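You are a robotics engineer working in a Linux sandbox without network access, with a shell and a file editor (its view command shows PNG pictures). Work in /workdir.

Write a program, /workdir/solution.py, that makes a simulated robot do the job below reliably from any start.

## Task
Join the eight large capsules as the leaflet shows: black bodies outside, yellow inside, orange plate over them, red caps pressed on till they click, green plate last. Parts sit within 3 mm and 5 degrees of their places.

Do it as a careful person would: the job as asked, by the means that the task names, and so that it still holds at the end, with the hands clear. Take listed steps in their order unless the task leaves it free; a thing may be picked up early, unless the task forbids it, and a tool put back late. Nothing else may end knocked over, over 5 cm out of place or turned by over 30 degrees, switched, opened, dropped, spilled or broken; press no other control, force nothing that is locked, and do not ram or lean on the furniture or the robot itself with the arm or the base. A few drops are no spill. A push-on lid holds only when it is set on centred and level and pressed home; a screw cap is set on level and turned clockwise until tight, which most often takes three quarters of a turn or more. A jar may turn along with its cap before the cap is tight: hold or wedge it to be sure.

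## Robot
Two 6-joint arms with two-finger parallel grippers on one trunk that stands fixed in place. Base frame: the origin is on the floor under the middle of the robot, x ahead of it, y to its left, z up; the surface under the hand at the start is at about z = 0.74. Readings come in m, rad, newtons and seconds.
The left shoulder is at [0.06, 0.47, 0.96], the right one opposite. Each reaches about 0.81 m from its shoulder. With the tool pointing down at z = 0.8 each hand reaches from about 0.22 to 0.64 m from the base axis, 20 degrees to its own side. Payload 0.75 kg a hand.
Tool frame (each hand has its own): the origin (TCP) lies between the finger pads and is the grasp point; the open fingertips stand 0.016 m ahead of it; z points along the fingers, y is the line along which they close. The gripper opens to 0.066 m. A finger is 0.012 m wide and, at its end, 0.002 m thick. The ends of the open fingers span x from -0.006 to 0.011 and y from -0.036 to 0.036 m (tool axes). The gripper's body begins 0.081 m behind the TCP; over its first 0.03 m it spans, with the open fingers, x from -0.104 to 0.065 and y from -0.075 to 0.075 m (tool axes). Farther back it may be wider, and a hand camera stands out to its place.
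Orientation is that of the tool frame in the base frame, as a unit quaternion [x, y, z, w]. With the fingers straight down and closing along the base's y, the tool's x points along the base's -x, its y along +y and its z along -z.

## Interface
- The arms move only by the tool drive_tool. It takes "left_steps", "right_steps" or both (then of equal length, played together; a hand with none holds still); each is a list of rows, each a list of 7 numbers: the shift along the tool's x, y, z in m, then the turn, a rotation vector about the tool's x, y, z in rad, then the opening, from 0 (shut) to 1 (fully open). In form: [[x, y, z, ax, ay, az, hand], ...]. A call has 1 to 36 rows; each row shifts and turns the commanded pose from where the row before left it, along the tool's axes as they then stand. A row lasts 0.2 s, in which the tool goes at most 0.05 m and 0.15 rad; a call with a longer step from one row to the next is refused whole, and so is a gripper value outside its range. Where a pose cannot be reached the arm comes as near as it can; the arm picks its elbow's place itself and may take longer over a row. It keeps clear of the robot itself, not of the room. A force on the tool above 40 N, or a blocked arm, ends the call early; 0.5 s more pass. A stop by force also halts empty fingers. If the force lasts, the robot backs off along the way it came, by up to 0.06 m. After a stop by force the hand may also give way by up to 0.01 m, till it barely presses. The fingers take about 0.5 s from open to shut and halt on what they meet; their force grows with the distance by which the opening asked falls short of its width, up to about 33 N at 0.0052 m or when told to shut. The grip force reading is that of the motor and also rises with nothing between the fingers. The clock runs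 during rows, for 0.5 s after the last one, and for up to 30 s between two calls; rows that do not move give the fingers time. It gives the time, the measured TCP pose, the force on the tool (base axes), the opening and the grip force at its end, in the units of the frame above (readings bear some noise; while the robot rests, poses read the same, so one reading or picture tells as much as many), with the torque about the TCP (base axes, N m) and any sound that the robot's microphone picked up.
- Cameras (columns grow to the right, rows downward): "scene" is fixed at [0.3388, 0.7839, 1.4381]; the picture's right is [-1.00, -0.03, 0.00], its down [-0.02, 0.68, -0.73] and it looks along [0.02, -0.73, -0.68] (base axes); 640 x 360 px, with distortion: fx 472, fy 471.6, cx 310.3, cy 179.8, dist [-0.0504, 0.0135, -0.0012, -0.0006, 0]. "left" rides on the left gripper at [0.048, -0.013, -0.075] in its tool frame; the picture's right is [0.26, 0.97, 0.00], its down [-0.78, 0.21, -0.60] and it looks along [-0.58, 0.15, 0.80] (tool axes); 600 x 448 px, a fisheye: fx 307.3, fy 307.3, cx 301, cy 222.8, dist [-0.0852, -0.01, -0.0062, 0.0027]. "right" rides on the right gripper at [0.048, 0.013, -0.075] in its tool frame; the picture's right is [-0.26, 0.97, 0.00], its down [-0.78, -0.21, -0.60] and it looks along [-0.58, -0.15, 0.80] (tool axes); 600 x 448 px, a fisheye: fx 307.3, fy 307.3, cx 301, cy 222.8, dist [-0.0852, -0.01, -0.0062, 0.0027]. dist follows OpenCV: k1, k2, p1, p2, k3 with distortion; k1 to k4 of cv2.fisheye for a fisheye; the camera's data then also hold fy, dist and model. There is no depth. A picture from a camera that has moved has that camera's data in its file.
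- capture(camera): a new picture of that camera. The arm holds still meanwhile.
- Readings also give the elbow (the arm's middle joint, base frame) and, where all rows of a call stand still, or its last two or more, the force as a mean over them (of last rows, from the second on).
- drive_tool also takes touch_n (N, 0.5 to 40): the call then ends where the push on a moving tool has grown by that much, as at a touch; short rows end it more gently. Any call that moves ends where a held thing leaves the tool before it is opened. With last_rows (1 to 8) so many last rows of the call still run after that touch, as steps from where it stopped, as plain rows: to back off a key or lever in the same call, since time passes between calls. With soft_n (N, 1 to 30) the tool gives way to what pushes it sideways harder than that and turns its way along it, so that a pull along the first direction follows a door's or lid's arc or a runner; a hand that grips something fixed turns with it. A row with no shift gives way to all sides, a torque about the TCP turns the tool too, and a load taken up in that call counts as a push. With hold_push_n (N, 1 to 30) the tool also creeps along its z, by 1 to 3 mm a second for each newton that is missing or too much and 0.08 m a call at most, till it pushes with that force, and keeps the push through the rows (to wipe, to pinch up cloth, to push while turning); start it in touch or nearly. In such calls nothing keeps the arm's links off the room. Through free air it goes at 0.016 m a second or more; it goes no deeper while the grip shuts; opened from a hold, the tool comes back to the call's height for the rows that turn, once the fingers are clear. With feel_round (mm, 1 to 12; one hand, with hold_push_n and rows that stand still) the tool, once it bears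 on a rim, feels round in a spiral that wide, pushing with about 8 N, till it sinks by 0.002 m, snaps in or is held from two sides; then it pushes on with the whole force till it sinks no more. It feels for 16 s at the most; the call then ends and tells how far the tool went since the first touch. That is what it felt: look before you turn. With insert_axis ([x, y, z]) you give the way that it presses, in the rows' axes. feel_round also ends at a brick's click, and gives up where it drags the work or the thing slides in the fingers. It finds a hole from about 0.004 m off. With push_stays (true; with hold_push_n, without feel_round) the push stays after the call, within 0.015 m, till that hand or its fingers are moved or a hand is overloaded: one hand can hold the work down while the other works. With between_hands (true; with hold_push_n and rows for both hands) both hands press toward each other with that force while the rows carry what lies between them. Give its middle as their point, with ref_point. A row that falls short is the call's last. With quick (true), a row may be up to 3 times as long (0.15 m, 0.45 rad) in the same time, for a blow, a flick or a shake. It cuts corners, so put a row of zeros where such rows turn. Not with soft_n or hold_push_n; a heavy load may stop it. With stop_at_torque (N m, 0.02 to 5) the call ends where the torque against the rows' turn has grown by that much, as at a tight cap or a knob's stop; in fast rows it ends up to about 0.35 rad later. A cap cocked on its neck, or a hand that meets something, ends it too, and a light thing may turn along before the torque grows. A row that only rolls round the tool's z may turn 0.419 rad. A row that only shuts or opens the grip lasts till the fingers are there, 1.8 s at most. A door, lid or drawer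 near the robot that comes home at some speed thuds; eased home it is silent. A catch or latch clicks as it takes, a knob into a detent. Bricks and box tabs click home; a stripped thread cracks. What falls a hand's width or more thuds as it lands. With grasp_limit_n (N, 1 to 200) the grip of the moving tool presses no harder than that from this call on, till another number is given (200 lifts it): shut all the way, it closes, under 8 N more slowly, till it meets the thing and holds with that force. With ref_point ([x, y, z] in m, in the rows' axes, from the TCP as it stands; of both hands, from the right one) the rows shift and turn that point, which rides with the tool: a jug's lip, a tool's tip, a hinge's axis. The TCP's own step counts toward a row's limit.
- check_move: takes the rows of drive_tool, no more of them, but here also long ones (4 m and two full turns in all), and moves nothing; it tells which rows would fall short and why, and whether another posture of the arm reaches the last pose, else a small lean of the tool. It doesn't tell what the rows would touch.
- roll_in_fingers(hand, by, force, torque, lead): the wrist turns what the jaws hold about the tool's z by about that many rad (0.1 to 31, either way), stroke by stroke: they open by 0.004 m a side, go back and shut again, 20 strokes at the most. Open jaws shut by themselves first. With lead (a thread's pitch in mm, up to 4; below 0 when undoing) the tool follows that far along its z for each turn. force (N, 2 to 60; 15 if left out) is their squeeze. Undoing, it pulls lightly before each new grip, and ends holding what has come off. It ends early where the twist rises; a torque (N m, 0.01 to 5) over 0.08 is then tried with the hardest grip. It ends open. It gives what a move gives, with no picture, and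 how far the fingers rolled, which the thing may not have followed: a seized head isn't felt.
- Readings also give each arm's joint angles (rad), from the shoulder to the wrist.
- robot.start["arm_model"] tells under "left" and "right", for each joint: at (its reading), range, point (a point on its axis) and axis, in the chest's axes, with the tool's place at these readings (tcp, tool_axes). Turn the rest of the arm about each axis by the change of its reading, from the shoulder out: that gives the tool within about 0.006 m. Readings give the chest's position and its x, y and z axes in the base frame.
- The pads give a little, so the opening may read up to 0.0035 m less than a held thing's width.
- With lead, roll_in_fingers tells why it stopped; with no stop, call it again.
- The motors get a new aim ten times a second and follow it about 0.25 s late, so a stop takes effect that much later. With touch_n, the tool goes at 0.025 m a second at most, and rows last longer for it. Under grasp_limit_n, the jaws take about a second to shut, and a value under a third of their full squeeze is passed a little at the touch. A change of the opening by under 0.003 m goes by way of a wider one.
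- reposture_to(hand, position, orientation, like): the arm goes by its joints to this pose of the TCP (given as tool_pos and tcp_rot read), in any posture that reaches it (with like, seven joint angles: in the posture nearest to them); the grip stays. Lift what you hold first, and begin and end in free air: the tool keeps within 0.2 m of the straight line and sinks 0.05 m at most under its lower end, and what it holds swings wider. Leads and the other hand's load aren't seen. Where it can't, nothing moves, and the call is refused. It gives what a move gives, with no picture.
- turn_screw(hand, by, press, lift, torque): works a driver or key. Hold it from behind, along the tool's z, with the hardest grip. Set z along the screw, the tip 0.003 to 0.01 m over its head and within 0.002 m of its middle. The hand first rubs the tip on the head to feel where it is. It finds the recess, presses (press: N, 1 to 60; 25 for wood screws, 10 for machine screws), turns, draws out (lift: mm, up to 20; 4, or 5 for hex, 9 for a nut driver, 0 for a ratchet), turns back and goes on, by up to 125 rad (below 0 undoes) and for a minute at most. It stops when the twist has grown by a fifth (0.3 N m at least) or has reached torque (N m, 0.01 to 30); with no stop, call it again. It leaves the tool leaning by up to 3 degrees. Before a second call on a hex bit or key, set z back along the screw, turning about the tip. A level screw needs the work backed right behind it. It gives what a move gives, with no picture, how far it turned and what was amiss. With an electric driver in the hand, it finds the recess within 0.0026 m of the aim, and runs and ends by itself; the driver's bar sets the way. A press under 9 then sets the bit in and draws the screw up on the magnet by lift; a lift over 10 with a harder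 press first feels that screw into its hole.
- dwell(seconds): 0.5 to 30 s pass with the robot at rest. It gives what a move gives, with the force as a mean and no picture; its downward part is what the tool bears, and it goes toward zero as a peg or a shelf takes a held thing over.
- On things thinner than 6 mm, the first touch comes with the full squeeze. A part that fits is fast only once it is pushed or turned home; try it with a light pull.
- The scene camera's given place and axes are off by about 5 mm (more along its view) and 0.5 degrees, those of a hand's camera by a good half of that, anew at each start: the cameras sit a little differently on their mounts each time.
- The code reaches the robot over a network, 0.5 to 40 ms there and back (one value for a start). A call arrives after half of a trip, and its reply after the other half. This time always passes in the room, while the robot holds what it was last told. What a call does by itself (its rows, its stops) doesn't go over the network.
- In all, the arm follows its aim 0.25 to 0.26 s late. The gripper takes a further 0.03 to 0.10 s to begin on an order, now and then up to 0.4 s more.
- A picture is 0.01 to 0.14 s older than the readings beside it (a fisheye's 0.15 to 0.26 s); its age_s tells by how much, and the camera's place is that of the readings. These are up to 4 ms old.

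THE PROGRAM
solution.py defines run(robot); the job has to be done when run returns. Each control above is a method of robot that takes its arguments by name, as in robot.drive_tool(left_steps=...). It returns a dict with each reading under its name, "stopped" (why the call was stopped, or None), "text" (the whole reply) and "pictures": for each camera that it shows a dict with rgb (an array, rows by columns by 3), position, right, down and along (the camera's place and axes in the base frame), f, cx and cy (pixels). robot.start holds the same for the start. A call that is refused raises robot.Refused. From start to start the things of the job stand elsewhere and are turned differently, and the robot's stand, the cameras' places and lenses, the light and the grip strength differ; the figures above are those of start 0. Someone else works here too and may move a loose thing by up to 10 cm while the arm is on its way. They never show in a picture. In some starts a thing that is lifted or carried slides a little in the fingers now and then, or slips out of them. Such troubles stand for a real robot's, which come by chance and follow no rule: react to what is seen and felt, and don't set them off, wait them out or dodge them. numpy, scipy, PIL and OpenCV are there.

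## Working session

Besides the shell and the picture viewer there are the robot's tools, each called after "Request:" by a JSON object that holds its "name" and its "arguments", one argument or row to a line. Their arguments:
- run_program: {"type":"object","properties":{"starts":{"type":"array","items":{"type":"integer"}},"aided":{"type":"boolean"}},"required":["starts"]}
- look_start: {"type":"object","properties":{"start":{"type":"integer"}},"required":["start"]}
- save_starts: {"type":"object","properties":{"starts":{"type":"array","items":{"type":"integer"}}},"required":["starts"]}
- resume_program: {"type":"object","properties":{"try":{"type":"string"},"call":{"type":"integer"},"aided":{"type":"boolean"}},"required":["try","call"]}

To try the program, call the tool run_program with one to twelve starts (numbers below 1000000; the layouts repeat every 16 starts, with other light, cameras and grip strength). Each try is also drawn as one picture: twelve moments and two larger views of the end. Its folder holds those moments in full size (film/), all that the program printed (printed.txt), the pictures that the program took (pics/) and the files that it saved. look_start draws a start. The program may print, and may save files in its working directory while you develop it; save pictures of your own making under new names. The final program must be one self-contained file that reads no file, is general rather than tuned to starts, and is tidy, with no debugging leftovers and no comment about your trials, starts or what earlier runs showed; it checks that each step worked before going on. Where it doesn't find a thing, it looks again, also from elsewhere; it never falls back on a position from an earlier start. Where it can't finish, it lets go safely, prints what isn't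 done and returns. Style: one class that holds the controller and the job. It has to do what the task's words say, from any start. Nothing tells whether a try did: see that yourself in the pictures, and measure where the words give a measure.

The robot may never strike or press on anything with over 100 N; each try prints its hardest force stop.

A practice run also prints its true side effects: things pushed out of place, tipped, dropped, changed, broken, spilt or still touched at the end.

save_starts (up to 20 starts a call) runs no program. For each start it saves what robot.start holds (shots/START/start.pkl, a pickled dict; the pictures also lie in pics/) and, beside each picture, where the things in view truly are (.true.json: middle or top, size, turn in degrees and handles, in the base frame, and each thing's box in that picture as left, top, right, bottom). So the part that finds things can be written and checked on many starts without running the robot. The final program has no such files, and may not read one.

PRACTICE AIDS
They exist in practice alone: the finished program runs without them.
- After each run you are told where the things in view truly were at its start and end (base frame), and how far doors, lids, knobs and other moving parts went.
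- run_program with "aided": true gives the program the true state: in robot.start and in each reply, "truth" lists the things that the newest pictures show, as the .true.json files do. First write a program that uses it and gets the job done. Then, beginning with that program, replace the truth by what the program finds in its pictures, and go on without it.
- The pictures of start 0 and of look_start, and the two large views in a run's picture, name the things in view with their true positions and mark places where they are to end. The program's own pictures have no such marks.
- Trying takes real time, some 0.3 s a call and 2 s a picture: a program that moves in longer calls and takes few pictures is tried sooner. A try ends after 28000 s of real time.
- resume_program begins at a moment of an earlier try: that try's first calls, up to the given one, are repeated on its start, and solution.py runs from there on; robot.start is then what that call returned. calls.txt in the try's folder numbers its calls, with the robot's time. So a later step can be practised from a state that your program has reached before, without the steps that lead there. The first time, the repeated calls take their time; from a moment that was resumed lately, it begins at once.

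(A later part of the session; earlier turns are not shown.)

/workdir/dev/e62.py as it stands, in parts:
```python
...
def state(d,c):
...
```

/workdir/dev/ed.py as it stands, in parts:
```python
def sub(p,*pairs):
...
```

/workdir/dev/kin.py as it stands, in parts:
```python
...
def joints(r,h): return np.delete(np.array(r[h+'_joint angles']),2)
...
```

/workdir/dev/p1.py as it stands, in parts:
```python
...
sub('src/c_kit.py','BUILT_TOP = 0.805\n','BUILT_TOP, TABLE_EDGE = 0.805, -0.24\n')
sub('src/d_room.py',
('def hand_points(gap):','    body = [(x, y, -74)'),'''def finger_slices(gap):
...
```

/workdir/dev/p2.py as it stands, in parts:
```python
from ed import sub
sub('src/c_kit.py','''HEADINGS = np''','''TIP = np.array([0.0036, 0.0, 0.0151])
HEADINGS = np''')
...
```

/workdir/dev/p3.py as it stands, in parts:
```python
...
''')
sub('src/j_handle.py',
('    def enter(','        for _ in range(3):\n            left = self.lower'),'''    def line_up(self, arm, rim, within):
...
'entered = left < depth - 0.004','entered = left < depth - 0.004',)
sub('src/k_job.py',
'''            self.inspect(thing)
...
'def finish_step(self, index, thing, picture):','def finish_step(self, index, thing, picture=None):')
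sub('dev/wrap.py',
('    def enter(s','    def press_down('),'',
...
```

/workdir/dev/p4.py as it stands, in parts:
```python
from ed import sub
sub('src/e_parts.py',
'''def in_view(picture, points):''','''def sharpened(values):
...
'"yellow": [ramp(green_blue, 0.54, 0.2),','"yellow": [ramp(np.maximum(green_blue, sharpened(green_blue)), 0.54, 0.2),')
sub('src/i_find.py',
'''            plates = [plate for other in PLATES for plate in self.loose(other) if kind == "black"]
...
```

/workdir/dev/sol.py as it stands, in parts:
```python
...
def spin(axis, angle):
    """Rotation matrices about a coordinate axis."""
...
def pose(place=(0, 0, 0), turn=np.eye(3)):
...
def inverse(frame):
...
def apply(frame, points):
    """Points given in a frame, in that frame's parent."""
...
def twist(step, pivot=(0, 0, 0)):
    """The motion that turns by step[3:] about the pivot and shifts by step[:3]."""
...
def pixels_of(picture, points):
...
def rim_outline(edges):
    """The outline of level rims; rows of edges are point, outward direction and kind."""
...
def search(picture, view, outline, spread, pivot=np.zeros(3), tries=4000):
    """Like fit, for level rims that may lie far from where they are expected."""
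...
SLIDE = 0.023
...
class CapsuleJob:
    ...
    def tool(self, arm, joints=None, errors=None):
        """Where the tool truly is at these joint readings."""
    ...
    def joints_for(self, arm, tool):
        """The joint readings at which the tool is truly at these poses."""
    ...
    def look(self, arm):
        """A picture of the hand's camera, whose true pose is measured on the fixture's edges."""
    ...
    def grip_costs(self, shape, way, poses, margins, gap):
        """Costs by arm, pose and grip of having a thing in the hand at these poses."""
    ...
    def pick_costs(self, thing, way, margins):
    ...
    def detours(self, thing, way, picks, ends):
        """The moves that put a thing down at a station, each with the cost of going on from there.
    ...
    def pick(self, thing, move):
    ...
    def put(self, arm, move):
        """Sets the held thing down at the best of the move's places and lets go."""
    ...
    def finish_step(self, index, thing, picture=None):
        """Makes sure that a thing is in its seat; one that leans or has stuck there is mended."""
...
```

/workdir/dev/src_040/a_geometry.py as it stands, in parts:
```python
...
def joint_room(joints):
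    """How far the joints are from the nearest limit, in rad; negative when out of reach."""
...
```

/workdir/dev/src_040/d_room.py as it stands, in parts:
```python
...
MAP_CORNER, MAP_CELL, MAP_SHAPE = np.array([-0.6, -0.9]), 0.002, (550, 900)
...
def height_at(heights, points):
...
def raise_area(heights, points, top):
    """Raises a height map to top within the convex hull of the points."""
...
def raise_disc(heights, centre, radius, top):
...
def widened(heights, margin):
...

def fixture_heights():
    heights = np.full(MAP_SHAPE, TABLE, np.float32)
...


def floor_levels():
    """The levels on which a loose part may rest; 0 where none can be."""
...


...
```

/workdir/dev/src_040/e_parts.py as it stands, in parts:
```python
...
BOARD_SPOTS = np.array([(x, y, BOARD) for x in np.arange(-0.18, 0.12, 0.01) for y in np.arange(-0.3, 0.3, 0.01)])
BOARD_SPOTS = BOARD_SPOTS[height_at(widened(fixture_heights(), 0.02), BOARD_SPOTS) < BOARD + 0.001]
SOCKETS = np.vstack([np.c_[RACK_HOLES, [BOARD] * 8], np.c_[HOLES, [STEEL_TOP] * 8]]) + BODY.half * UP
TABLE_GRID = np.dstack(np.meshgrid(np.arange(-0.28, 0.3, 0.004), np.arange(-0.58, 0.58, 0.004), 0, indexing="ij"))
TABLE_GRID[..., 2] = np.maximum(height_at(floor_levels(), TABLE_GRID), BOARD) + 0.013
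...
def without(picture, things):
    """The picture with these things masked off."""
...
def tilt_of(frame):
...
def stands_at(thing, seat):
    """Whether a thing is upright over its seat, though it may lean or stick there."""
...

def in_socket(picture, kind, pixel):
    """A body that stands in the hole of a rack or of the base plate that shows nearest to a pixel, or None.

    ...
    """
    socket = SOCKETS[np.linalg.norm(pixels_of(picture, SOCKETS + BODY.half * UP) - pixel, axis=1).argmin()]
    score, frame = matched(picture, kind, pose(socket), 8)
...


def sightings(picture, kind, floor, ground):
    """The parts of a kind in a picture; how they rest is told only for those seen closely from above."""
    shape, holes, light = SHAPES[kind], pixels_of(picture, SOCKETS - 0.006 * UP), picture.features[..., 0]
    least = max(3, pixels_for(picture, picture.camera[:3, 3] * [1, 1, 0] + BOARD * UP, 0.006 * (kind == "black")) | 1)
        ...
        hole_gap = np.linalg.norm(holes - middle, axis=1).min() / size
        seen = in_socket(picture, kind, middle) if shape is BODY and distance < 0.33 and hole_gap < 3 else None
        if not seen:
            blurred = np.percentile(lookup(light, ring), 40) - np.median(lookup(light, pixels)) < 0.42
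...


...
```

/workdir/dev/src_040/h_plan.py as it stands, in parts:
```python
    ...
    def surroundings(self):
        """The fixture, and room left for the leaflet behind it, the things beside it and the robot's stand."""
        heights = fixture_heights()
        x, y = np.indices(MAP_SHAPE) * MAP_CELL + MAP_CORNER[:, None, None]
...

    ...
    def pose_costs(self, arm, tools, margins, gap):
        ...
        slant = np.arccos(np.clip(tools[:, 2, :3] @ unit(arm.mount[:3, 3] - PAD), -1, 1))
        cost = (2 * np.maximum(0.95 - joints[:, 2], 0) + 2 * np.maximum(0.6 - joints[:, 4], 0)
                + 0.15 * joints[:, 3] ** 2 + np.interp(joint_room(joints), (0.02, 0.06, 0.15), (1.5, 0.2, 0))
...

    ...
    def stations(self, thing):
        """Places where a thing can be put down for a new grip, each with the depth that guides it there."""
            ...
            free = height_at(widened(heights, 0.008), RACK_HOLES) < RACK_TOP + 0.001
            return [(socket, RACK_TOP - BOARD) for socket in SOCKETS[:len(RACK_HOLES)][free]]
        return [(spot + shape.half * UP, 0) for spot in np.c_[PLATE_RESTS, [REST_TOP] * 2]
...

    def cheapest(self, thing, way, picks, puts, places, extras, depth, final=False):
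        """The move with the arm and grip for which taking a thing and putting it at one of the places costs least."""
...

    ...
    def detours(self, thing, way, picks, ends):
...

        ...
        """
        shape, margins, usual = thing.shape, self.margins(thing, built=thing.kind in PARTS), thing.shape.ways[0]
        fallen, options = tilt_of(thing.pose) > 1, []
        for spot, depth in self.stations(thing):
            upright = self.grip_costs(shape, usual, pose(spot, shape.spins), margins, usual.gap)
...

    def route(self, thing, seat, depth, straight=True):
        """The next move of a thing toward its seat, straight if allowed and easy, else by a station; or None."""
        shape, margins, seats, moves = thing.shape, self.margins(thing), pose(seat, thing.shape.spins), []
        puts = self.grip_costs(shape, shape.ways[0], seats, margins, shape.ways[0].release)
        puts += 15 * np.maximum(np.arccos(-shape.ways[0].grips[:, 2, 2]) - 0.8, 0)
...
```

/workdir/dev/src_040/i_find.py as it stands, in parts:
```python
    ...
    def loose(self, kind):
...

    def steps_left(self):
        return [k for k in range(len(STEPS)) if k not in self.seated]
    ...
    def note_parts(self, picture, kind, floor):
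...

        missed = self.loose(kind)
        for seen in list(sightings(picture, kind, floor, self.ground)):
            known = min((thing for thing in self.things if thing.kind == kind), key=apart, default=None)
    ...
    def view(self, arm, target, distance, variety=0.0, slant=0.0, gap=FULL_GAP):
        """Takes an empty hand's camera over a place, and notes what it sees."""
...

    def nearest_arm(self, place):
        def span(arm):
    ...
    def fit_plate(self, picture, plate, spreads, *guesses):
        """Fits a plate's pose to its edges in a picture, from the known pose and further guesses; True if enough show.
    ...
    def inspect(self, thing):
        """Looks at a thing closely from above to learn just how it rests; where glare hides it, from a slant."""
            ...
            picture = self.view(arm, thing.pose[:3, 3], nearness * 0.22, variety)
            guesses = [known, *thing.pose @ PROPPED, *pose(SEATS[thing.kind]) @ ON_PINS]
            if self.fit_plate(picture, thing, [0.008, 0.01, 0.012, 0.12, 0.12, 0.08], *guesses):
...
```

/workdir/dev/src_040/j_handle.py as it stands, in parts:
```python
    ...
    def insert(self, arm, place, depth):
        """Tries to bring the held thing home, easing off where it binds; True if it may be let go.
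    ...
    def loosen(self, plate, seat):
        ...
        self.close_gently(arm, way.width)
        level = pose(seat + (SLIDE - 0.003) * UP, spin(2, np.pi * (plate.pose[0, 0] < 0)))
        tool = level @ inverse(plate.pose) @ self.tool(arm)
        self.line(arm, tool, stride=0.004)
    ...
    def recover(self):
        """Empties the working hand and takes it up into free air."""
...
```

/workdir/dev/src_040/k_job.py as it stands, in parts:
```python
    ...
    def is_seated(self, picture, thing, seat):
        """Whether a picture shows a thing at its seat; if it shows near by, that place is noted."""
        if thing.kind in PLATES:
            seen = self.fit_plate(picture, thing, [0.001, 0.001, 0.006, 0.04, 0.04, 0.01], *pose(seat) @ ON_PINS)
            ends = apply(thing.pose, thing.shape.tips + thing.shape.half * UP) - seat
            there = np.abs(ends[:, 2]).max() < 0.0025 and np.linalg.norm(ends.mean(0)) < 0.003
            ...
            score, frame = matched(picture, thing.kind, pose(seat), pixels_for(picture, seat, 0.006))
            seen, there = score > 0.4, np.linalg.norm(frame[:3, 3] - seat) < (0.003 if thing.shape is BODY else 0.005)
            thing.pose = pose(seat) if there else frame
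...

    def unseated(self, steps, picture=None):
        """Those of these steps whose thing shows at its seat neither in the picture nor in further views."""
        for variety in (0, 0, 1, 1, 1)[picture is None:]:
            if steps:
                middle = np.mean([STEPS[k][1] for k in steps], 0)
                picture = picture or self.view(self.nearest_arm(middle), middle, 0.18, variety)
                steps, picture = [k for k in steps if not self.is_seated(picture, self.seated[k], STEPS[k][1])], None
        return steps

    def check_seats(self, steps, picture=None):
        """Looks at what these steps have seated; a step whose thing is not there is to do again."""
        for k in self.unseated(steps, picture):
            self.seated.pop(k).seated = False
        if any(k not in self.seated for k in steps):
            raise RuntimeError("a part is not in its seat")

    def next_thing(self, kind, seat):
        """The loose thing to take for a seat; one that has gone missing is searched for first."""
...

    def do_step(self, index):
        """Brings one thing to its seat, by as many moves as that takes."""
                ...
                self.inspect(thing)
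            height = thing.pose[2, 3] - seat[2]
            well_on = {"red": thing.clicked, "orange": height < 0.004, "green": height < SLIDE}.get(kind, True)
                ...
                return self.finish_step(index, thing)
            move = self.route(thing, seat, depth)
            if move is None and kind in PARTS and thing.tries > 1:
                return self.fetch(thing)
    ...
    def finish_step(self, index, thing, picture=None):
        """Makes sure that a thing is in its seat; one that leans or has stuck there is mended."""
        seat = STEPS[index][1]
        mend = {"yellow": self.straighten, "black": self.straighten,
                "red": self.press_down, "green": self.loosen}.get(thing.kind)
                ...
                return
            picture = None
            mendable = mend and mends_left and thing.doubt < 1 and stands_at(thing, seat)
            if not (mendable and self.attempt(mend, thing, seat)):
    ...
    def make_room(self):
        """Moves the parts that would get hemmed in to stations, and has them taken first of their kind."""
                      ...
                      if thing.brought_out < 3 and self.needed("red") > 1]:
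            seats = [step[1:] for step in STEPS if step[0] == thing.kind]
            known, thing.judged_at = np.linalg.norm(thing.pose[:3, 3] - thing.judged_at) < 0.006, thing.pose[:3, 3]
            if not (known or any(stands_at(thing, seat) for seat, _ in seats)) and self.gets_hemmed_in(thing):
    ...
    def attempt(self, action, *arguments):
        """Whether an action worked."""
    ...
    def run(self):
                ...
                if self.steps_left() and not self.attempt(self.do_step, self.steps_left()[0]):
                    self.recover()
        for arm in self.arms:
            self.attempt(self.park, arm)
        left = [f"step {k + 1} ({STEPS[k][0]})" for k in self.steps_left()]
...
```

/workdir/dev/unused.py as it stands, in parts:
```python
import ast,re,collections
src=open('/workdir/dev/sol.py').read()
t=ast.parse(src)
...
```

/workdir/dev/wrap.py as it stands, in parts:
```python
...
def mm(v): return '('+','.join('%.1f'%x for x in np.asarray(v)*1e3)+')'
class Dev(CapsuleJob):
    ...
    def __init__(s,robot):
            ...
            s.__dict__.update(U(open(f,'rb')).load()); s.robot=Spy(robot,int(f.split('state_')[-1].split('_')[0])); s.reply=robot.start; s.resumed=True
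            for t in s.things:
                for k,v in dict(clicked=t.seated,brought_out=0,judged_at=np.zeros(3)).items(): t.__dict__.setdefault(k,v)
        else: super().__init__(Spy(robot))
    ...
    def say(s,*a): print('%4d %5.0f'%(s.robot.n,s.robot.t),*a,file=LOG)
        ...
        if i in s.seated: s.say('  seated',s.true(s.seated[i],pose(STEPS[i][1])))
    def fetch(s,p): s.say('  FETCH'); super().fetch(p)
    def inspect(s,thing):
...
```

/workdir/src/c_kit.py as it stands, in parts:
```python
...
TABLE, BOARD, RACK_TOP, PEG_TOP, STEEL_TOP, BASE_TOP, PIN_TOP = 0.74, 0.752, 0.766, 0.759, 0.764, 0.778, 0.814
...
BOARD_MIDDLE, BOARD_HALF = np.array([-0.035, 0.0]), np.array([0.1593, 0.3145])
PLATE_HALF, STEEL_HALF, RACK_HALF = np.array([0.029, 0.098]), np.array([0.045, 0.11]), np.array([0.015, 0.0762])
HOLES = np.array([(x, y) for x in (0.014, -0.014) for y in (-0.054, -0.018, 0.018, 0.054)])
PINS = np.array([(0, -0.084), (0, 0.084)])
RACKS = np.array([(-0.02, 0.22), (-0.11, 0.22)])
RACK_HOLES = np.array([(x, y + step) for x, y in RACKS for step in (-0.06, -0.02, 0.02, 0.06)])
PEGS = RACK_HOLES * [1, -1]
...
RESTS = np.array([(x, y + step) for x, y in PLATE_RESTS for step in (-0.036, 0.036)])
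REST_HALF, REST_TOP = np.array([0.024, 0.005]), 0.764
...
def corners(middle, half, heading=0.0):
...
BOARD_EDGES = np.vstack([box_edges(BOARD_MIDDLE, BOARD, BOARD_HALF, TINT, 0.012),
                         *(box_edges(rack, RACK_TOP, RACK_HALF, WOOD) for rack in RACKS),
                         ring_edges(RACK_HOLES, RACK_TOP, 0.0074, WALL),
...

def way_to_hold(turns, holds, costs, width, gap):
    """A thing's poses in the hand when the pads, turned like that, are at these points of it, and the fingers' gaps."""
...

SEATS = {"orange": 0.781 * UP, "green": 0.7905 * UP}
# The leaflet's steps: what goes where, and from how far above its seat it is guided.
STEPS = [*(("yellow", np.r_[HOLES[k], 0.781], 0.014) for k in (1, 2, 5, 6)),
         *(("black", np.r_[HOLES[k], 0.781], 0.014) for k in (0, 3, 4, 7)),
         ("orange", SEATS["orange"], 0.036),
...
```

```bash
cd /workdir; cat > /tmp/fix2.py <<'EOF'
import sys; sys.path.insert(0,'/workdir/dev')
from ed import sub
sub('src/d_room.py', ('def fixture_heights():','def floor_levels'), '''def fixture_heights(base_plate):
    heights = np.full(MAP_SHAPE, TABLE, np.float32)
    boxes = [(BOARD_MIDDLE, BOARD_HALF, BOARD), *((rack, RACK_HALF, RACK_TOP) for rack in RACKS),
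             *((rest, REST_HALF, REST_TOP) for rest in RESTS)]
    for middle, half, top in boxes:
        raise_area(heights, corners(middle, half - MAP_CELL / 2), top)
    for half, top in ((STEEL_HALF, STEEL_TOP), (PLATE_HALF, BASE_TOP)):
        raise_area(heights, on_base(base_plate, corners((0, 0), half - MAP_CELL / 2), top), top)
    for centres, radius, top in ((PEGS, 0.0055, PEG_TOP), (on_base(base_plate, PINS, PIN_TOP), 0.0035, PIN_TOP)):
        for centre in centres:
            raise_disc(heights, centre, radius, top)
    return heights


''')
sub('src/c_kit.py', '''def way_to_hold(''', '''def on_base(base_plate, spots, height):
    return apply(base_plate, np.c_[spots, np.full(len(spots), height)])


def way_to_hold(''')
sub('src/e_parts.py', "widened(fixture_heights(), 0.02)", "widened(fixture_heights(pose()), 0.02)",
 "SOCKETS = np.vstack([np.c_[RACK_HOLES, [BOARD] * 8], np.c_[HOLES, [STEEL_TOP] * 8]]) + BODY.half * UP\n",
 "RACK_SOCKETS = np.c_[RACK_HOLES, np.full(len(RACK_HOLES), BOARD + BODY.half)]\n",
 "def in_socket(picture, kind, pixel):", "def in_socket(picture, kind, pixel, sockets):",
 "socket = SOCKETS[np.linalg.norm(pixels_of(picture, SOCKETS + BODY.half * UP)", "socket = sockets[np.linalg.norm(pixels_of(picture, sockets + BODY.half * UP)",
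 "def sightings(picture, kind, floor, ground):", "def sightings(picture, kind, floor, ground, sockets):",
 "pixels_of(picture, SOCKETS - 0.006 * UP)", "pixels_of(picture, sockets - 0.006 * UP)",
 "        seen = in_socket(picture, kind, middle) if shape is BODY and distance < 0.33 and hole_gap < 3 else None\n",
 "        seen = shape is BODY and distance < 0.33 and hole_gap < 3 and in_socket(picture, kind, middle, sockets)\n")
sub('src/i_find.py', '''        missed = self.loose(kind)
        for seen in list(sightings(picture, kind, floor, self.ground)):''', '''        missed, sockets = self.loose(kind), np.vstack([RACK_SOCKETS, on_base(self.base_plate, HOLES, BODY_SEAT)])
        for seen in list(sightings(picture, kind, floor, self.ground, sockets)):''',
 "*pose(SEATS[thing.kind]) @ ON_PINS]", "*self.base_plate @ pose(SEATS[thing.kind]) @ ON_PINS]",
 '''    def steps_left(self):''', '''    def seat(self, index):
        return apply(self.base_plate, STEPS[index][1])

    def steps_left(self):''',
 '''    def nearest_arm(self, place):''', '''    def view_base_plate(self, place, variety=0.0):
        """A view of a place on the base plate. A push may have shifted that plate, with all that is seated on it."""
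        picture, edges = self.view(self.nearest_arm(place), place, 0.18, variety), rim_outline(BASE_EDGES)
        bare, eye = without(picture, self.things), picture.camera[:3, 3]
        board = search(bare, inverse(picture.camera), rim_outline(BOARD_EDGES), np.diag([0.002] * 3 + [0.008] * 3), eye)
        camera = inverse(twist(board.step, eye)) @ picture.camera
        old, new = (search(bare, inverse(camera) @ self.base_plate, edges,
                           np.diag([shift, shift, 0.0004, 0.002, 0.002, turn]), BASE_TOP * UP)
                    for shift, turn in ((0.0004, 0.002), (0.005, 0.04)))
        moved = self.base_plate @ twist(new.step * [1, 1, 0, 0, 0, 1])
        shift = np.linalg.norm(on_base(moved, PINS, 0) - on_base(self.base_plate, PINS, 0), axis=1).max()
        if board.score > 40 and new.share > 0.25 and new.score > 2 * old.score + 8 and shift > 0.0018:
            for thing in self.seated.values():
                thing.pose = moved @ inverse(self.base_plate) @ thing.pose
            for arm in self.arms:
                arm.doubt = arm.doubt + np.diag((0.2 * ERROR_SPREAD) ** 2)
            self.base_plate, picture.camera = moved, camera
            self.ground = self.surroundings()
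        return picture

    def nearest_arm(self, place):''')
sub('src/c_kit.py', '''SEATS = {"orange": 0.781 * UP, "green": 0.7905 * UP}''', '''BODY_SEAT, SEATS = STEEL_TOP + BODY.half, {"orange": 0.781 * UP, "green": 0.7905 * UP}''',
 '("yellow", np.r_[HOLES[k], 0.781], 0.014)', '("yellow", np.r_[HOLES[k], BODY_SEAT], 0.014)',
 '("black", np.r_[HOLES[k], 0.781], 0.014)', '("black", np.r_[HOLES[k], BODY_SEAT], 0.014)')
sub('src/h_plan.py', "heights = fixture_heights()", "heights = fixture_heights(self.base_plate)",
 "for socket in SOCKETS[:len(RACK_HOLES)][free]]", "for socket in RACK_SOCKETS[free]]",
 '''        cost = (2 * np.maximum(0.95 - joints[:, 2], 0) + 2 * np.maximum(0.6 - joints[:, 4], 0)''',
 '''        cost = (np.interp(joints[:, 2], (0.45, 0.6, 0.95), (2.6, 0.7, 0)) + 2 * np.maximum(0.6 - joints[:, 4], 0)''',
 '''    def cheapest(self,''', '''    def spare_seats(self, thing):
        """The further free seats of a body whose turn has come, as stations; one hand can leave it for the other."""
        (now, *later), heights = self.steps_left(), widened(self.heights(thing), 0.004)
        return [(self.seat(k), STEPS[k][2]) for k in later if STEPS[now][0] == STEPS[k][0] == thing.kind
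                and thing.shape is BODY and height_at(heights, self.seat(k)) < BASE_TOP + 0.001]

    def cheapest(self,''',
 '''        shape, margins, usual = thing.shape, self.margins(thing, built=thing.kind in PARTS), thing.shape.ways[0]
        fallen, options = tilt_of(thing.pose) > 1, []
        for spot, depth in self.stations(thing):''', '''        shape, usual, spare = thing.shape, thing.shape.ways[0], self.spare_seats(thing)
        margins = self.margins(thing, built=thing.kind in PARTS and not spare)
        fallen, options = tilt_of(thing.pose) > 1, []
        for spot, depth in self.stations(thing) + spare:''',
 '''        shape, margins, seats, moves = thing.shape, self.margins(thing), pose(seat, thing.shape.spins), []
''', '''        shape, margins, moves = thing.shape, self.margins(thing), []
        seats = pose(seat, self.base_plate[:3, :3] @ shape.spins)
''')
sub('src/j_handle.py', "        level = pose(seat + (SLIDE - 0.003) * UP, spin(2, np.pi * (plate.pose[0, 0] < 0)))\n",
 "        level = pose(seat + (SLIDE - 0.003) * UP, self.base_plate[:3, :3] @ spin(2, np.pi * (plate.pose[0, 0] < 0)))\n")
sub('src/k_job.py', '''            seen = self.fit_plate(picture, thing, [0.001, 0.001, 0.006, 0.04, 0.04, 0.01], *pose(seat) @ ON_PINS)
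''', '''            guesses = pose(seat, self.base_plate[:3, :3]) @ ON_PINS
            seen = self.fit_plate(picture, thing, [0.001, 0.001, 0.006, 0.04, 0.04, 0.01], *guesses)
''', "< (0.003 if thing.shape is BODY else 0.005)", "< (0.0025 if thing.shape is BODY else 0.005)",
 ('    def unseated(self','    def check_seats'), '''    def unseated(self, steps, picture=None):
        """Those of these steps whose thing shows at its seat neither in the picture nor in further views.

        A body that shows a little beside its seat may lean there, so each such view has to be outweighed by another.
        """
        views_wanted = dict.fromkeys(steps, 1)
        for variety in (0, 0, 1, 1, 1)[picture is None:]:
            if steps:
                picture = picture or self.view_base_plate(np.mean([self.seat(k) for k in steps], 0), variety)
                for k in steps:
                    thing = self.seated[k]
                    there = self.is_seated(picture, thing, self.seat(k))
                    views_wanted[k] += -1 if there else thing.shape is BODY and thing.doubt < 1
                steps, picture = [k for k in steps if views_wanted[k]], None
        return steps

''',
 ('    def do_step(self','            height = thing.pose'), '''    def check_covered(self, plate):
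        """Looks once more at the parts that a plate is to cover, unless it hides them."""
        if abs(plate.pose[0, 3]) > 0.06 or abs(plate.pose[1, 3]) > 0.17:
            self.check_seats([k for k in self.seated if STEPS[k][0] in COVERED[plate.kind]])

    def do_step(self, index):
        """Brings one thing to its seat, by as many moves as that takes.

        A plate that sticks again and again is taken off, for a part under it may be to blame.
        """
        kind, seat, depth = STEPS[index][0], self.seat(index), STEPS[index][2]
        self.make_room()
        thing = self.next_thing(kind, seat)
        thing.tries += 1
        for _ in range(6):
            if kind in PLATES:
                self.check_covered(thing)
            if not (stands_at(thing, seat) and thing.doubt < 1):
                self.inspect(thing)
''',
 '''            move = self.route(thing, seat, depth)
''', '''            stuck = kind in PLATES and stands_at(thing, seat) and thing.tries % 3 == 0
            move = stuck and self.route(thing, seat, depth, straight=False) or self.route(thing, seat, depth)
''',
 '''        seat = STEPS[index][1]
        mend =''', '''        mend =''',
 '''            picture = None
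            mendable =''', '''            picture, seat = None, self.seat(index)
            mendable =''',
 '''            seats = [step[1:] for step in STEPS if step[0] == thing.kind]
''', '''            seats = [(self.seat(k), depth) for k, (kind, _, depth) in enumerate(STEPS) if kind == thing.kind]
''',
 '''                    self.recover()
''', '''                    self.recover()
                    self.attempt(self.view_base_plate, BASE_TOP * UP)
''')
EOF
python /tmp/fix2.py; sed -n 18,100p src/k_job.py
```

```text
    def unseated(self, steps, picture=None):
        """Those of these steps whose thing shows at its seat neither in the picture nor in further views.

        A body that shows a little beside its seat may lean there, so each such view has to be outweighed by another.
        """
        views_wanted = dict.fromkeys(steps, 1)
        for variety in (0, 0, 1, 1, 1)[picture is None:]:
            if steps:
                picture = picture or self.view_base_plate(np.mean([self.seat(k) for k in steps], 0), variety)
                for k in steps:
                    thing = self.seated[k]
                    there = self.is_seated(picture, thing, self.seat(k))
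                    views_wanted[k] += -1 if there else thing.shape is BODY and thing.doubt < 1
                steps, picture = [k for k in steps if views_wanted[k]], None
        return steps

    def check_seats(self, steps, picture=None):
        """Looks at what these steps have seated; a step whose thing is not there is to do again."""
        for k in self.unseated(steps, picture):
            self.seated.pop(k).seated = False
        if any(k not in self.seated for k in steps):
            raise RuntimeError("a part is not in its seat")

    def next_thing(self, kind, seat):
        """The loose thing to take for a seat; one that has gone missing is searched for first."""
        if self.missing(kind) > self.unfound[kind] or min((thing.tries for thing in self.loose(kind)), default=3) == 3:
            self.search_for(kind)
        if not self.loose(kind):
            raise RuntimeError(f"no loose {kind} part is in sight")
        return min(self.loose(kind), key=lambda thing: (not stands_at(thing, seat),
                                                        thing.tries + np.linalg.norm(thing.pose[:3, 3] - seat)))

    def check_covered(self, plate):
        """Looks once more at the parts that a plate is to cover, unless it hides them."""
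        if abs(plate.pose[0, 3]) > 0.06 or abs(plate.pose[1, 3]) > 0.17:
            self.check_seats([k for k in self.seated if STEPS[k][0] in COVERED[plate.kind]])

    def do_step(self, index):
        """Brings one thing to its seat, by as many moves as that takes.

        A plate that sticks again and again is taken off, for a part under it may be to blame.
        """
        kind, seat, depth = STEPS[index][0], self.seat(index), STEPS[index][2]
        self.make_room()
        thing = self.next_thing(kind, seat)
        thing.tries += 1
        for _ in range(6):
            if kind in PLATES:
                self.check_covered(thing)
            if not (stands_at(thing, seat) and thing.doubt < 1):
                self.inspect(thing)
            height = thing.pose[2, 3] - seat[2]
            well_on = {"red": thing.clicked, "orange": height < 0.004, "green": height < SLIDE}.get(kind, True)
            if stands_at(thing, seat) and well_on:
                return self.finish_step(index, thing)
            stuck = kind in PLATES and stands_at(thing, seat) and thing.tries % 3 == 0
            move = stuck and self.route(thing, seat, depth, straight=False) or self.route(thing, seat, depth)
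            if move is None and kind in PARTS and thing.tries > 1:
                return self.fetch(thing)
            if move is None:
                raise RuntimeError(f"there is no way to take the {kind} part")
            self.pick(thing, move)
            self.put(move.arm, move)
            if move.final:
                return self.finish_step(index, thing, self.look(move.arm))
        raise RuntimeError(f"the {kind} part gets no nearer to its seat")

    def finish_step(self, index, thing, picture=None):
        """Makes sure that a thing is in its seat; one that leans or has stuck there is mended."""
        mend = {"yellow": self.straighten, "black": self.straighten,
                "red": self.press_down, "green": self.loosen}.get(thing.kind)
        self.seated[index], thing.seated = thing, True
        for mends_left in range(3, -1, -1):
            if not self.unseated([index], picture) and (thing.clicked or thing.shape is not CAP):
                return
            picture, seat = None, self.seat(index)
            mendable = mend and mends_left and thing.doubt < 1 and stands_at(thing, seat)
            if not (mendable and self.attempt(mend, thing, seat)):
                break
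        self.seated.pop(index).seated = False
        raise RuntimeError(f"the {thing.kind} part is not in its seat")

    def make_room(self):
```

```bash
cd /workdir; cat > /tmp/fix3.py <<'EOF'
import sys; sys.path.insert(0,'/workdir/dev')
from ed import sub
sub('src/i_find.py', "        if board.score > 40 and new.share > 0.25 and new.score > 2 * old.score + 8 and shift > 0.0018:\n",
"""        clear = board.score > 40 and board.share > 0.4 and new.share > 0.25
        if clear and new.score > 2 * old.score + 8 and shift > 0.0018:
""")
sub('src/k_job.py', ('    def check_covered','    def finish_step'), '''    def check_covered(self, thing):
        """Looks once more at the parts that a plate is to cover, unless it hides them."""
        if thing.kind in PLATES and (np.abs(thing.pose[:2, 3]) > (0.06, 0.17)).any():
            self.check_seats([k for k in self.seated if STEPS[k][0] in COVERED[thing.kind]])

    def do_step(self, index):
        """Brings one thing to its seat, by as many moves as that takes.

        A plate that sticks again and again is taken off, for a part under it may be to blame.
        """
        kind, _, depth = STEPS[index]
        self.make_room()
        thing = self.next_thing(kind, self.seat(index))
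        self.check_covered(thing)
        thing.tries += 1
        for _ in range(6):
            seat = self.seat(index)
            if not (stands_at(thing, seat) and thing.doubt < 1):
                self.inspect(thing)
            height = thing.pose[2, 3] - seat[2]
            well_on = {"red": thing.clicked, "orange": height < 0.004, "green": height < SLIDE}.get(kind, True)
            if stands_at(thing, seat) and well_on:
                return self.finish_step(index, thing)
            stuck = kind in PLATES and stands_at(thing, seat) and thing.tries % 3 == 0
            move = stuck and self.route(thing, seat, depth, straight=False) or self.route(thing, seat, depth)
            if move is None and kind in PARTS and thing.tries > 1:
                return self.fetch(thing)
            if move is None:
                raise RuntimeError(f"there is no way to take the {kind} part")
            self.pick(thing, move)
            self.put(move.arm, move)
            if move.final:
                return self.finish_step(index, thing, self.look(move.arm))
            if stuck:
                self.check_covered(thing)
        raise RuntimeError(f"the {kind} part gets no nearer to its seat")

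''')
sub('dev/wrap.py', "            for t in s.things:\n", "            s.__dict__.setdefault('base_plate',pose())\n            for t in s.things:\n",
"    def fetch(s,p):", """    def view_base_plate(s,*a):
        old=s.base_plate; p=super().view_base_plate(*a)
        if s.base_plate is not old: s.say('SHOVED',mm(s.base_plate[:2,3]),'%.1f deg'%np.degrees(s.base_plate[1,0]))
        return p
    def fetch(s,p):""")
EOF
python /tmp/fix3.py; python dev/build.py; python dev/unused.py; awk 'length>120' dev/sol.py; cat solution.py; ls runs/040_start238/state_* runs/040_start222/state_* | head -60 | xargs -n1 basename | tr '\n' ' '
```

```text
once: ['__init__', 'borderMode', 'borderType', 'fx', 'indexing', 'initial', 'invalid', 'nan', 'returnPoints', 'return_inverse']
press_down {'seat'}
undefined: {'np', 'cv2', 'SimpleNamespace', 'trouble', 'Rotation', 're'}
self? set()
long []
import sys; sys.path.insert(0,'/workdir/dev'); import wrap
def run(robot): wrap.run(robot)
state_100_t178.10.pkl state_1030_t1640.90.pkl state_1091_t1724.80.pkl state_1181_t1853.90.pkl state_1244_t1952.80.pkl state_1310_t2043.20.pkl state_133_t237.60.pkl state_1378_t2142.30.pkl state_1453_t2243.80.pkl state_1518_t2344.30.pkl state_1590_t2455.00.pkl state_1656_t2562.30.pkl state_174_t286.40.pkl state_210_t355.10.pkl state_237_t402.90.pkl state_323_t534.90.pkl state_357_t589.60.pkl state_42_t88.30.pkl state_433_t717.70.pkl state_505_t829.80.pkl state_586_t947.40.pkl state_694_t1145.00.pkl state_74_t142.60.pkl state_761_t1243.60.pkl state_824_t1335.40.pkl state_895_t1437.20.pkl state_958_t1528.80.pkl state_1003_t1925.40.pkl state_1091_t2115.90.pkl state_1120_t2175.20.pkl state_113_t202.20.pkl state_1164_t2258.50.pkl state_1200_t2319.00.pkl state_1233_t2376.80.pkl state_141_t250.40.pkl state_174_t291.80.pkl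 state_179_t312.10.pkl state_318_t494.40.pkl state_423_t688.00.pkl state_42_t91.60.pkl state_433_t713.20.pkl state_476_t825.00.pkl state_553_t996.60.pkl state_581_t1053.50.pkl state_619_t1129.20.pkl state_663_t1198.80.pkl state_693_t1251.90.pkl state_736_t1333.60.pkl state_777_t1400.60.pkl state_81_t154.60.pkl state_843_t1549.80.pkl state_928_t1738.60.pkl state_953_t1801.80.pkl state_987_t1886.00.pkl 
```

```bash
cd /workdir; cat > solution.py <<'EOF'
import sys; sys.path.insert(0,'/workdir/dev'); import wrap
def run(robot): wrap.run(robot,{312:8,718:10}.get(round(robot.start['time']),99))
EOF
ls runs | tail -3
```

```text
040_start235
040_start237
040_start238
```

Request:
{"name": "resume_program", "arguments": {
  "try": "040_start238",
  "call": 179,
  "aided": true
}}

```text
start 238: the program ran to its end; ended at 808 s after 328 calls; force stops 0; side effects: none; picture: runs/041_start238/film.png
truly, at the start (base frame, m): large charcoal capsule body middle [0.42, 0.225, 0.769], turned -6.0 degrees; large turmeric capsule body middle [0.677, 0.223, 0.769], turned -146.0 degrees; large turmeric capsule body middle [0.618, 0.172, 0.769], turned -42.0 degrees; large charcoal capsule body middle [0.673, -0.051, 0.769], turned 77.0 degrees; large charcoal capsule body middle [0.382, 0.252, 0.769], turned 57.0 degrees; large turmeric capsule body middle [0.504, 0.218, 0.769], turned -100.0 degrees; large turmeric capsule body middle [0.358, -0.027, 0.757], turned 90.0 degrees; large charcoal capsule body middle [0.391, 0.295, 0.769], turned -84.0 degrees; large middle plate middle [0.445, 0.01, 0.767], turned -90.0 degrees; large capping plate middle [0.511, -0.398, 0.746], turned -7.0 degrees; large red cap middle [0.425, -0.263, 0.762],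 turned 143.0 degrees; large red cap middle [0.379, -0.323, 0.75], turned 156.0 degrees; large red cap middle [0.538, -0.282, 0.762], turned -137.0 degrees; large red cap middle [0.687, -0.124, 0.762], turned 162.0 degrees; large red cap middle [0.61, -0.256, 0.762], turned 141.0 degrees; large red cap middle [0.469, -0.138, 0.762], turned -127.0 degrees
truly, at the end (base frame, m): large charcoal capsule body middle [0.556, 0.064, 0.781], turned 127.0 degrees; large turmeric capsule body middle [0.554, 0.029, 0.781], turned -162.0 degrees; large turmeric capsule body middle [0.582, -0.008, 0.781], turned 17.0 degrees; large charcoal capsule body middle [0.553, -0.043, 0.781], turned 39.0 degrees; large charcoal capsule body middle [0.581, -0.043, 0.781], turned -103.0 degrees; large turmeric capsule body middle [0.582, 0.029, 0.781], turned 124.0 degrees; large turmeric capsule body middle [0.553, -0.006, 0.781], turned -163.0 degrees; large charcoal capsule body middle [0.583, 0.064, 0.781], turned 65.0 degrees; large middle plate middle [0.445, 0.01, 0.767], turned -90.0 degrees; large capping plate middle [0.511, -0.398, 0.746], turned -7.0 degrees; large red cap middle [0.425, -0.263, 0.762], turned 143.0 degrees; large red cap middle [0.379, -0.323, 0.75], turned 156.0 degrees; large red cap middle [0.538, -0.282, 0.762], turned -137.0 degrees; large red cap middle [0.687, -0.124, 0.762], turned 162.0 degrees; large red cap middle [0.61, -0.256, 0.762], turned 141.0 degrees; large red cap middle [0.337, -0.137, 0.749], turned -148.0 degrees
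halted
```

```bash
cd /workdir; ls runs | tail -3; grep -v "settle\|confirm\|hold gap" runs/041_start238/dev.log | cut -c1-220 | head -70
```

```text
040_start237
040_start238
041_start238
 179   312 STEP 4 black
 182   325   inspect (-150.1,215.1,769.0) lead 1.24 true-est(0.1,-0.1,0.0) tilt 0/0
 182   325   route left cost 3.1 final pitch -45
 186   331    look sc 10 sh 0.26 step (-0.2,-0.1,0.3)
 197   352    look sc 2 sh 0.02 step (0.0,0.0,-0.0)
 214   374   lower left 19.1  (0.4,-1.0,21.8)-1 (0.3,0.6,17.1)1 (0.2,0.4,15.5)2 (-0.2,0.9,11.7)1 (-0.7,1.6,7.5)2 (-0.3,0.1,5.4)3 (1.0,0.0,9.2)4 P2[-3, 6, 1] (-0.4,1.4,6.5)1 (0.9,-0.1,7.9)6 P4[6, -5, 3] (-0.5,1.3,3.3)3 (4
 223   383   lower left 10.2  (1.1,-1.1,18.0)-3 (1.2,-0.9,16.9)3 (1.2,0.0,14.3)2 (0.3,0.2,12.2)4 (-0.4,0.3,10.2)4
 234   395   lower left 27.3  (1.6,-1.6,22.0)0 (1.9,-1.4,22.1)4 (3.0,-1.8,27.3)6
 246   408   lower left 18.1  (0.9,-1.6,20.8)-2 (1.6,-1.9,19.8)2 (1.6,-1.4,15.3)3 (2.3,-1.7,18.1)6
 250   411    look sc 3 sh 0.03 step (0.0,0.1,-0.0)
 258   421   lower left 17.3  (0.4,-1.0,17.2)-1 (-0.1,0.1,10.3)3 (0.5,-0.4,7.8)2 (0.4,-1.0,8.6)4 (0.6,-1.2,3.3)3 (0.5,-1.2,7.6)4 P2[10, -14, -3] (-0.8,-0.0,3.0)-3 (2.7,-4.1,17.3)6
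 262   424    look sc 0 sh 0.01 step (-0.0,0.0,0.0)
 266   429   lower left 17.9  (1.1,-0.7,19.4)-3 (0.9,0.1,16.8)3 (1.4,0.4,16.2)3 (1.5,0.3,17.9)4
 282   447   lower left 20.2  (0.8,-1.2,21.0)-2 (-0.2,0.1,15.0)0 (-0.8,0.6,12.7)0 (-3.2,-0.5,6.1)-1 (-1.8,-0.6,8.4)3 (3.9,-4.2,20.2)7
 289   454   lower left 24.6  (0.9,-1.4,18.2)0 (1.8,-2.4,21.1)5 (2.6,-2.6,24.6)8
 291   455    look sc 1 sh 0.01 step (-0.0,-0.0,-0.0)
 293   457    look sc 1 sh 0.01 step (-0.0,0.0,0.0)
 297   463 SETBACK do_step the left hand is blocked
 302   474    look sc 1 sh 0.10 step (0.0,-0.3,-0.1)
 304   475    look sc 11 sh 0.49 step (-0.2,-0.1,-0.1)
 313   487   lower left 1.7  (2.4,-1.8,19.5)2 (0.9,-0.8,13.5)3 (-0.5,0.1,8.6)3 (-0.5,0.1,4.8)-4 (-0.5,-0.8,2.7)3 (0.5,-0.8,1.7)4
 318   496 STEP 4 black
 320   502   inspect (-188.1,242.2,769.0) lead 1.56 true-est(0.1,-0.2,0.0) tilt 0/0
 320   502   route left cost 3.2 final pitch -45
 324   512    look sc 6 sh 0.37 step (-0.2,0.0,0.0)
 330   520    look sc 4 sh 0.54 step (-0.0,-0.0,0.0)
 344   543   lower left 14.3  (1.4,-1.0,21.8)1 (1.1,-1.6,19.6)2 (1.1,-1.0,16.0)3 (1.5,-2.5,14.5)4 (2.9,-1.9,14.3)7
 356   556   lower left 13.7  (0.4,-0.7,17.8)-2 (0.6,0.4,16.1)2 (0.5,1.4,12.3)3 (1.5,0.4,13.7)5
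 358   558    look sc 0 sh 0.01 step (0.0,0.0,0.0)
 371   573   lower left 14.6  (0.1,-0.9,17.0)-0 (0.4,-0.5,12.6)4 (0.7,-1.1,14.3)4 (0.9,-1.1,14.6)4
 375   576    look sc 3 sh 0.03 step (0.1,-0.0,0.0)
 393   599   lower left 3.6  (0.2,-1.3,19.9)-1 (0.5,-0.9,18.5)2 (0.1,0.1,12.4)2 (0.2,1.0,9.7)4 (2.3,-0.1,9.5)7 P2[9, -9, -4] (0.2,1.6,4.3)-4 (1.7,0.2,9.6)6 P4[-1, 4, 2] (-0.3,1.6,4.0)2 (1.3,0.2,6.4)6 P7[4, 1, 4] (-0.9,1.
 397   603   is_seated False sc 1.15 true-est(-3.0,1.0,0.0) tilt 0/0
 401   622 SHOVED (-2.1,0.8) -0.9 deg
 401   622   is_seated False sc 0.25 true-est(-0.1,0.4,0.0) tilt 0/0
 403   624   is_seated False sc 0.24 true-est(-0.1,0.4,0.0) tilt 0/0
 408   638   seated true-est(-3.0,1.0,0.0) tilt 0/0
 408   638 STEP 5 black
 412   656   inspect (-178.6,285.1,769.0) lead 1.58 true-est(-0.4,-0.1,0.0) tilt 0/0
 412   656   route left cost 0.3 final pitch -29
 414   658    look sc 10 sh 0.31 step (0.7,-0.3,0.5)
 422   668    look sc 6 sh 0.63 step (0.0,-0.0,-0.0)
 433   685   lower left 0.3  (1.1,-0.1,16.5)-1 (-0.7,1.1,9.0)2 (0.5,-0.1,9.1)0 (-0.4,0.8,2.7)2 (1.1,0.0,0.3)2
 437   688   seated true-est(-1.0,0.0,0.0) tilt 0/0
 437   688 STEP 6 black
 440   701   inspect (102.4,-61.9,769.0) lead 0.95 true-est(0.6,0.9,0.0) tilt 0/0
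 440   701   route right cost 6.6 final pitch 50
 462   735   lower left 1.6  (0.6,0.7,18.4)0 (0.1,1.2,15.9)2 (-0.2,1.2,12.3)2 (0.3,0.8,11.1)4 (1.2,-2.0,4.0)3 (1.1,-1.2,1.6)3
 466   739   is_seated False sc 1.50 true-est(-0.1,-0.0,0.0) tilt 0/0
 470   748   seated true-est(-3.0,1.0,0.0) tilt 0/0
 470   748 STEP 7 black
 473   760   inspect (-110.0,280.0,769.0) lead 1.00 true-est(1.0,-0.0,0.0) tilt 0/0
 473   760   route left cost 0.1 final pitch -29
 477   765    look sc 3 sh 0.05 step (0.1,-0.1,-0.1)
 503   804   lower left 1.2  (1.0,-1.4,19.2)-1 (1.2,-0.7,17.7)3 (0.3,0.3,13.5)2 (-0.6,0.6,8.0)2 (0.3,-0.7,3.4)2 (0.7,-0.7,1.2)3
 507   808   seated true-est(0.0,0.0,0.0) tilt 1/0
```

```bash
cd /workdir/dev; cat > e66.py <<'EOF'
from e62 import *
job=state('/workdir/runs/041_start238',179); 
th=min(job.loose('black'),key=lambda t:np.linalg.norm(t.pose[:2,3]-[-.15,.215])); th.pose=pose((-.1501,.2151,.769))
seat=job.seat(4); shape=BODY; way=shape.ways[0]; margins=job.margins(th)
for k in (4,5,6,7):
    seats=pose(job.seat(k),shape.spins); puts=job.grip_costs(shape,way,seats,margins,way.release); pen=15*np.maximum(np.arccos(-way.grips[:,2,2])-0.8,0)
    for a,arm in enumerate(job.arms):
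        c=(puts[a]+pen); i,g=np.unravel_index(c.argmin(),c.shape); tool=seats[i]@inverse(way.grips[g])
        print(k,mm(job.seat(k)[:2]),arm.side,'cost %.2f'%c.min(),'pitch %d'%np.degrees(np.arcsin(-tool[2,0])),np.round(job.joints_for(arm,tool),2),'room %.3f'%joint_room(job.joints_for(arm,tool)))
picks=job.pick_costs(th,way,margins); puts=job.grip_costs(shape,way,pose(seat,shape.spins),margins,way.release)+pen
print(job.spare_seats(th))
for m in job.detours(th,way,picks,puts.min(1)): print(m.arm.side,mm(m.places[0][:3,3]),'%.2f'%m.cost,np.min(m.extras))
EOF
python e66.py; sed -n 76,132p ../src/a_geometry.py
```

```text
4 (14.0,-54.0) left cost 2.67 pitch 45 [-0.7  1.2  0.6 -0.4  0.6  0.6] room 0.055
4 (14.0,-54.0) right cost 0.38 pitch -35 [0.6 1.  0.9 0.4 0.7 2.5] room 0.218
5 (14.0,54.0) left cost 0.12 pitch -29 [-0.6  1.   0.9 -0.4  0.8 -2.3] room 0.243
5 (14.0,54.0) right cost inf pitch 0 [0.8 nan nan nan nan nan] room -1.000
6 (-14.0,-54.0) left cost 0.79 pitch -45 [-0.9  1.1  0.8  0.7  0.6  2.2] room 0.139
6 (-14.0,-54.0) right cost 0.09 pitch -35 [ 0.8  1.   1.  -0.6  0.8 -2.1] room 0.252
7 (-14.0,54.0) left cost 0.07 pitch -29 [-0.8  0.9  1.1  0.5  0.7  2.2] room 0.323
7 (-14.0,54.0) right cost 3.39 pitch 45 [ 0.8  1.2  0.6  0.3  0.6 -0.5] room 0.042
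[(array([0. , 0.1, 0.8]), 0.014), (array([-0. , -0.1,  0.8]), 0.014), (array([-0. ,  0.1,  0.8]), 0.014)]
left (-20.0,160.0,769.0) 5.16 4.740429074255874
left (-20.0,200.0,769.0) 5.14 4.723492083522396
left (-20.0,240.0,769.0) 5.12 4.712262933973762
left (-20.0,280.0,769.0) 5.10 4.701541273081493
left (-110.0,160.0,769.0) 5.09 4.693217280283212
left (-110.0,200.0,769.0) 5.06 4.67723862911006
left (-110.0,240.0,769.0) 5.03 4.662155808607308
left (-110.0,280.0,769.0) 5.02 4.648781291109664
left (14.0,54.0,781.0) 5.14 4.757223522724248
left (-14.0,-54.0,781.0) 4.88 2.229092211513371
left (-14.0,54.0,781.0) 5.79 5.138938453701026
def hand_turn(heading, pitch):
    """Fingers down, closing level; a positive pitch tips them toward the heading and brings the camera low."""
    return spin(2, heading) @ spin(1, np.pi - pitch)


# ---------------------------------------------------------------------------------------------- the arms

UPPER_ARM = np.array([0.05955, 0.0, 0.3])
FOREARM, WRIST_TO_TCP = 0.3, 0.1997
JOINT_LOW = np.array([-2.6, -1.7, 0.42, -2.2, 0.16, -2.9])
JOINT_HIGH = np.array([2.6, 1.24, 2.95, 2.2, 2.1, 2.9])
AIM_HIGH = np.array([3.0, 1.215, 3.05, 3.0, 2.19, 2.96])         # the motors are never aimed beyond this
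STIFFNESS = np.array([43.0, 265.0, 227.0, 10.4, 37.0, 10.4])     # of the motors, N m / rad
FRICTION = np.array([4.5, 13.0, 9.0, 4.5, 5.5, 5.5]) * 1e-3      # how far each joint trails its aim, rad
LEAST_TURN = np.array([0.4, 0.6, 0.8, 1.5, 1.0, 4.0]) * 1e-3      # a joint is left alone for less than this, rad
FULL_GAP = 0.066


def chain(shoulder, joints):
    """The tool's pose, a point on each joint's axis, and the axes."""
    turns = [spin(2, joints[0])]
    for axis, angle in ((1, joints[1]), (1, joints[2] - np.pi / 2), (0, joints[3]), (1, joints[4]), (0, joints[5])):
        turns.append(turns[-1] @ spin(axis, angle))
    elbow = shoulder + turns[1] @ UPPER_ARM
    wrist = elbow + turns[2][:, 0] * FOREARM
    tool = pose(wrist + turns[5][:, 0] * WRIST_TO_TCP, turns[5] @ spin(1, np.pi / 2))
    axes = [turn[:, axis] for turn, axis in zip(turns, (2, 1, 1, 0, 1, 0))]
    return tool, np.array([shoulder, shoulder, elbow, wrist, wrist, wrist]), np.array(axes)


def jacobian(shoulder, joints):
    tool, points, axes = chain(shoulder, joints)
    return np.c_[np.cross(axes, tool[:3, 3] - points), axes].T


def solve_joints(shoulder, tool):
    """Elbow-up joint angles for tool poses; NaN beyond the arm's length."""
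    wrist = tool[..., :3, 3] - tool[..., :3, 2] * WRIST_TO_TCP - shoulder
    span, upper = np.linalg.norm(wrist, axis=-1), np.linalg.norm(UPPER_ARM)
    crank = np.arctan2(UPPER_ARM[0], UPPER_ARM[2])
    with np.errstate(invalid="ignore"):
        at_shoulder = np.arccos((upper ** 2 + span ** 2 - FOREARM ** 2) / (2 * upper * span))
        at_elbow = np.arccos((upper ** 2 + FOREARM ** 2 - span ** 2) / (2 * upper * FOREARM))
    waist = np.arctan2(wrist[..., 1], wrist[..., 0])
    lift = np.arccos(wrist[..., 2] / span) - at_shoulder - crank
    bend = np.pi - at_elbow + crank
    forearm = spin(2, waist) @ spin(1, lift + bend - np.pi / 2)
    rest = forearm.swapaxes(-1, -2) @ tool[..., :3, :3] @ spin(1, -np.pi / 2)
    return np.stack([waist, lift, bend, np.arctan2(rest[..., 1, 0], -rest[..., 2, 0]),
                     np.arccos(np.clip(rest[..., 0, 0], -1, 1)), np.arctan2(rest[..., 0, 1], rest[..., 0, 2])], -1)


def joint_room(joints):
    """How far the joints are from the nearest limit, in rad; negative when out of reach."""
    return np.nan_to_num(np.minimum(joints - JOINT_LOW, JOINT_HIGH - joints).min(-1), nan=-1.0)
```

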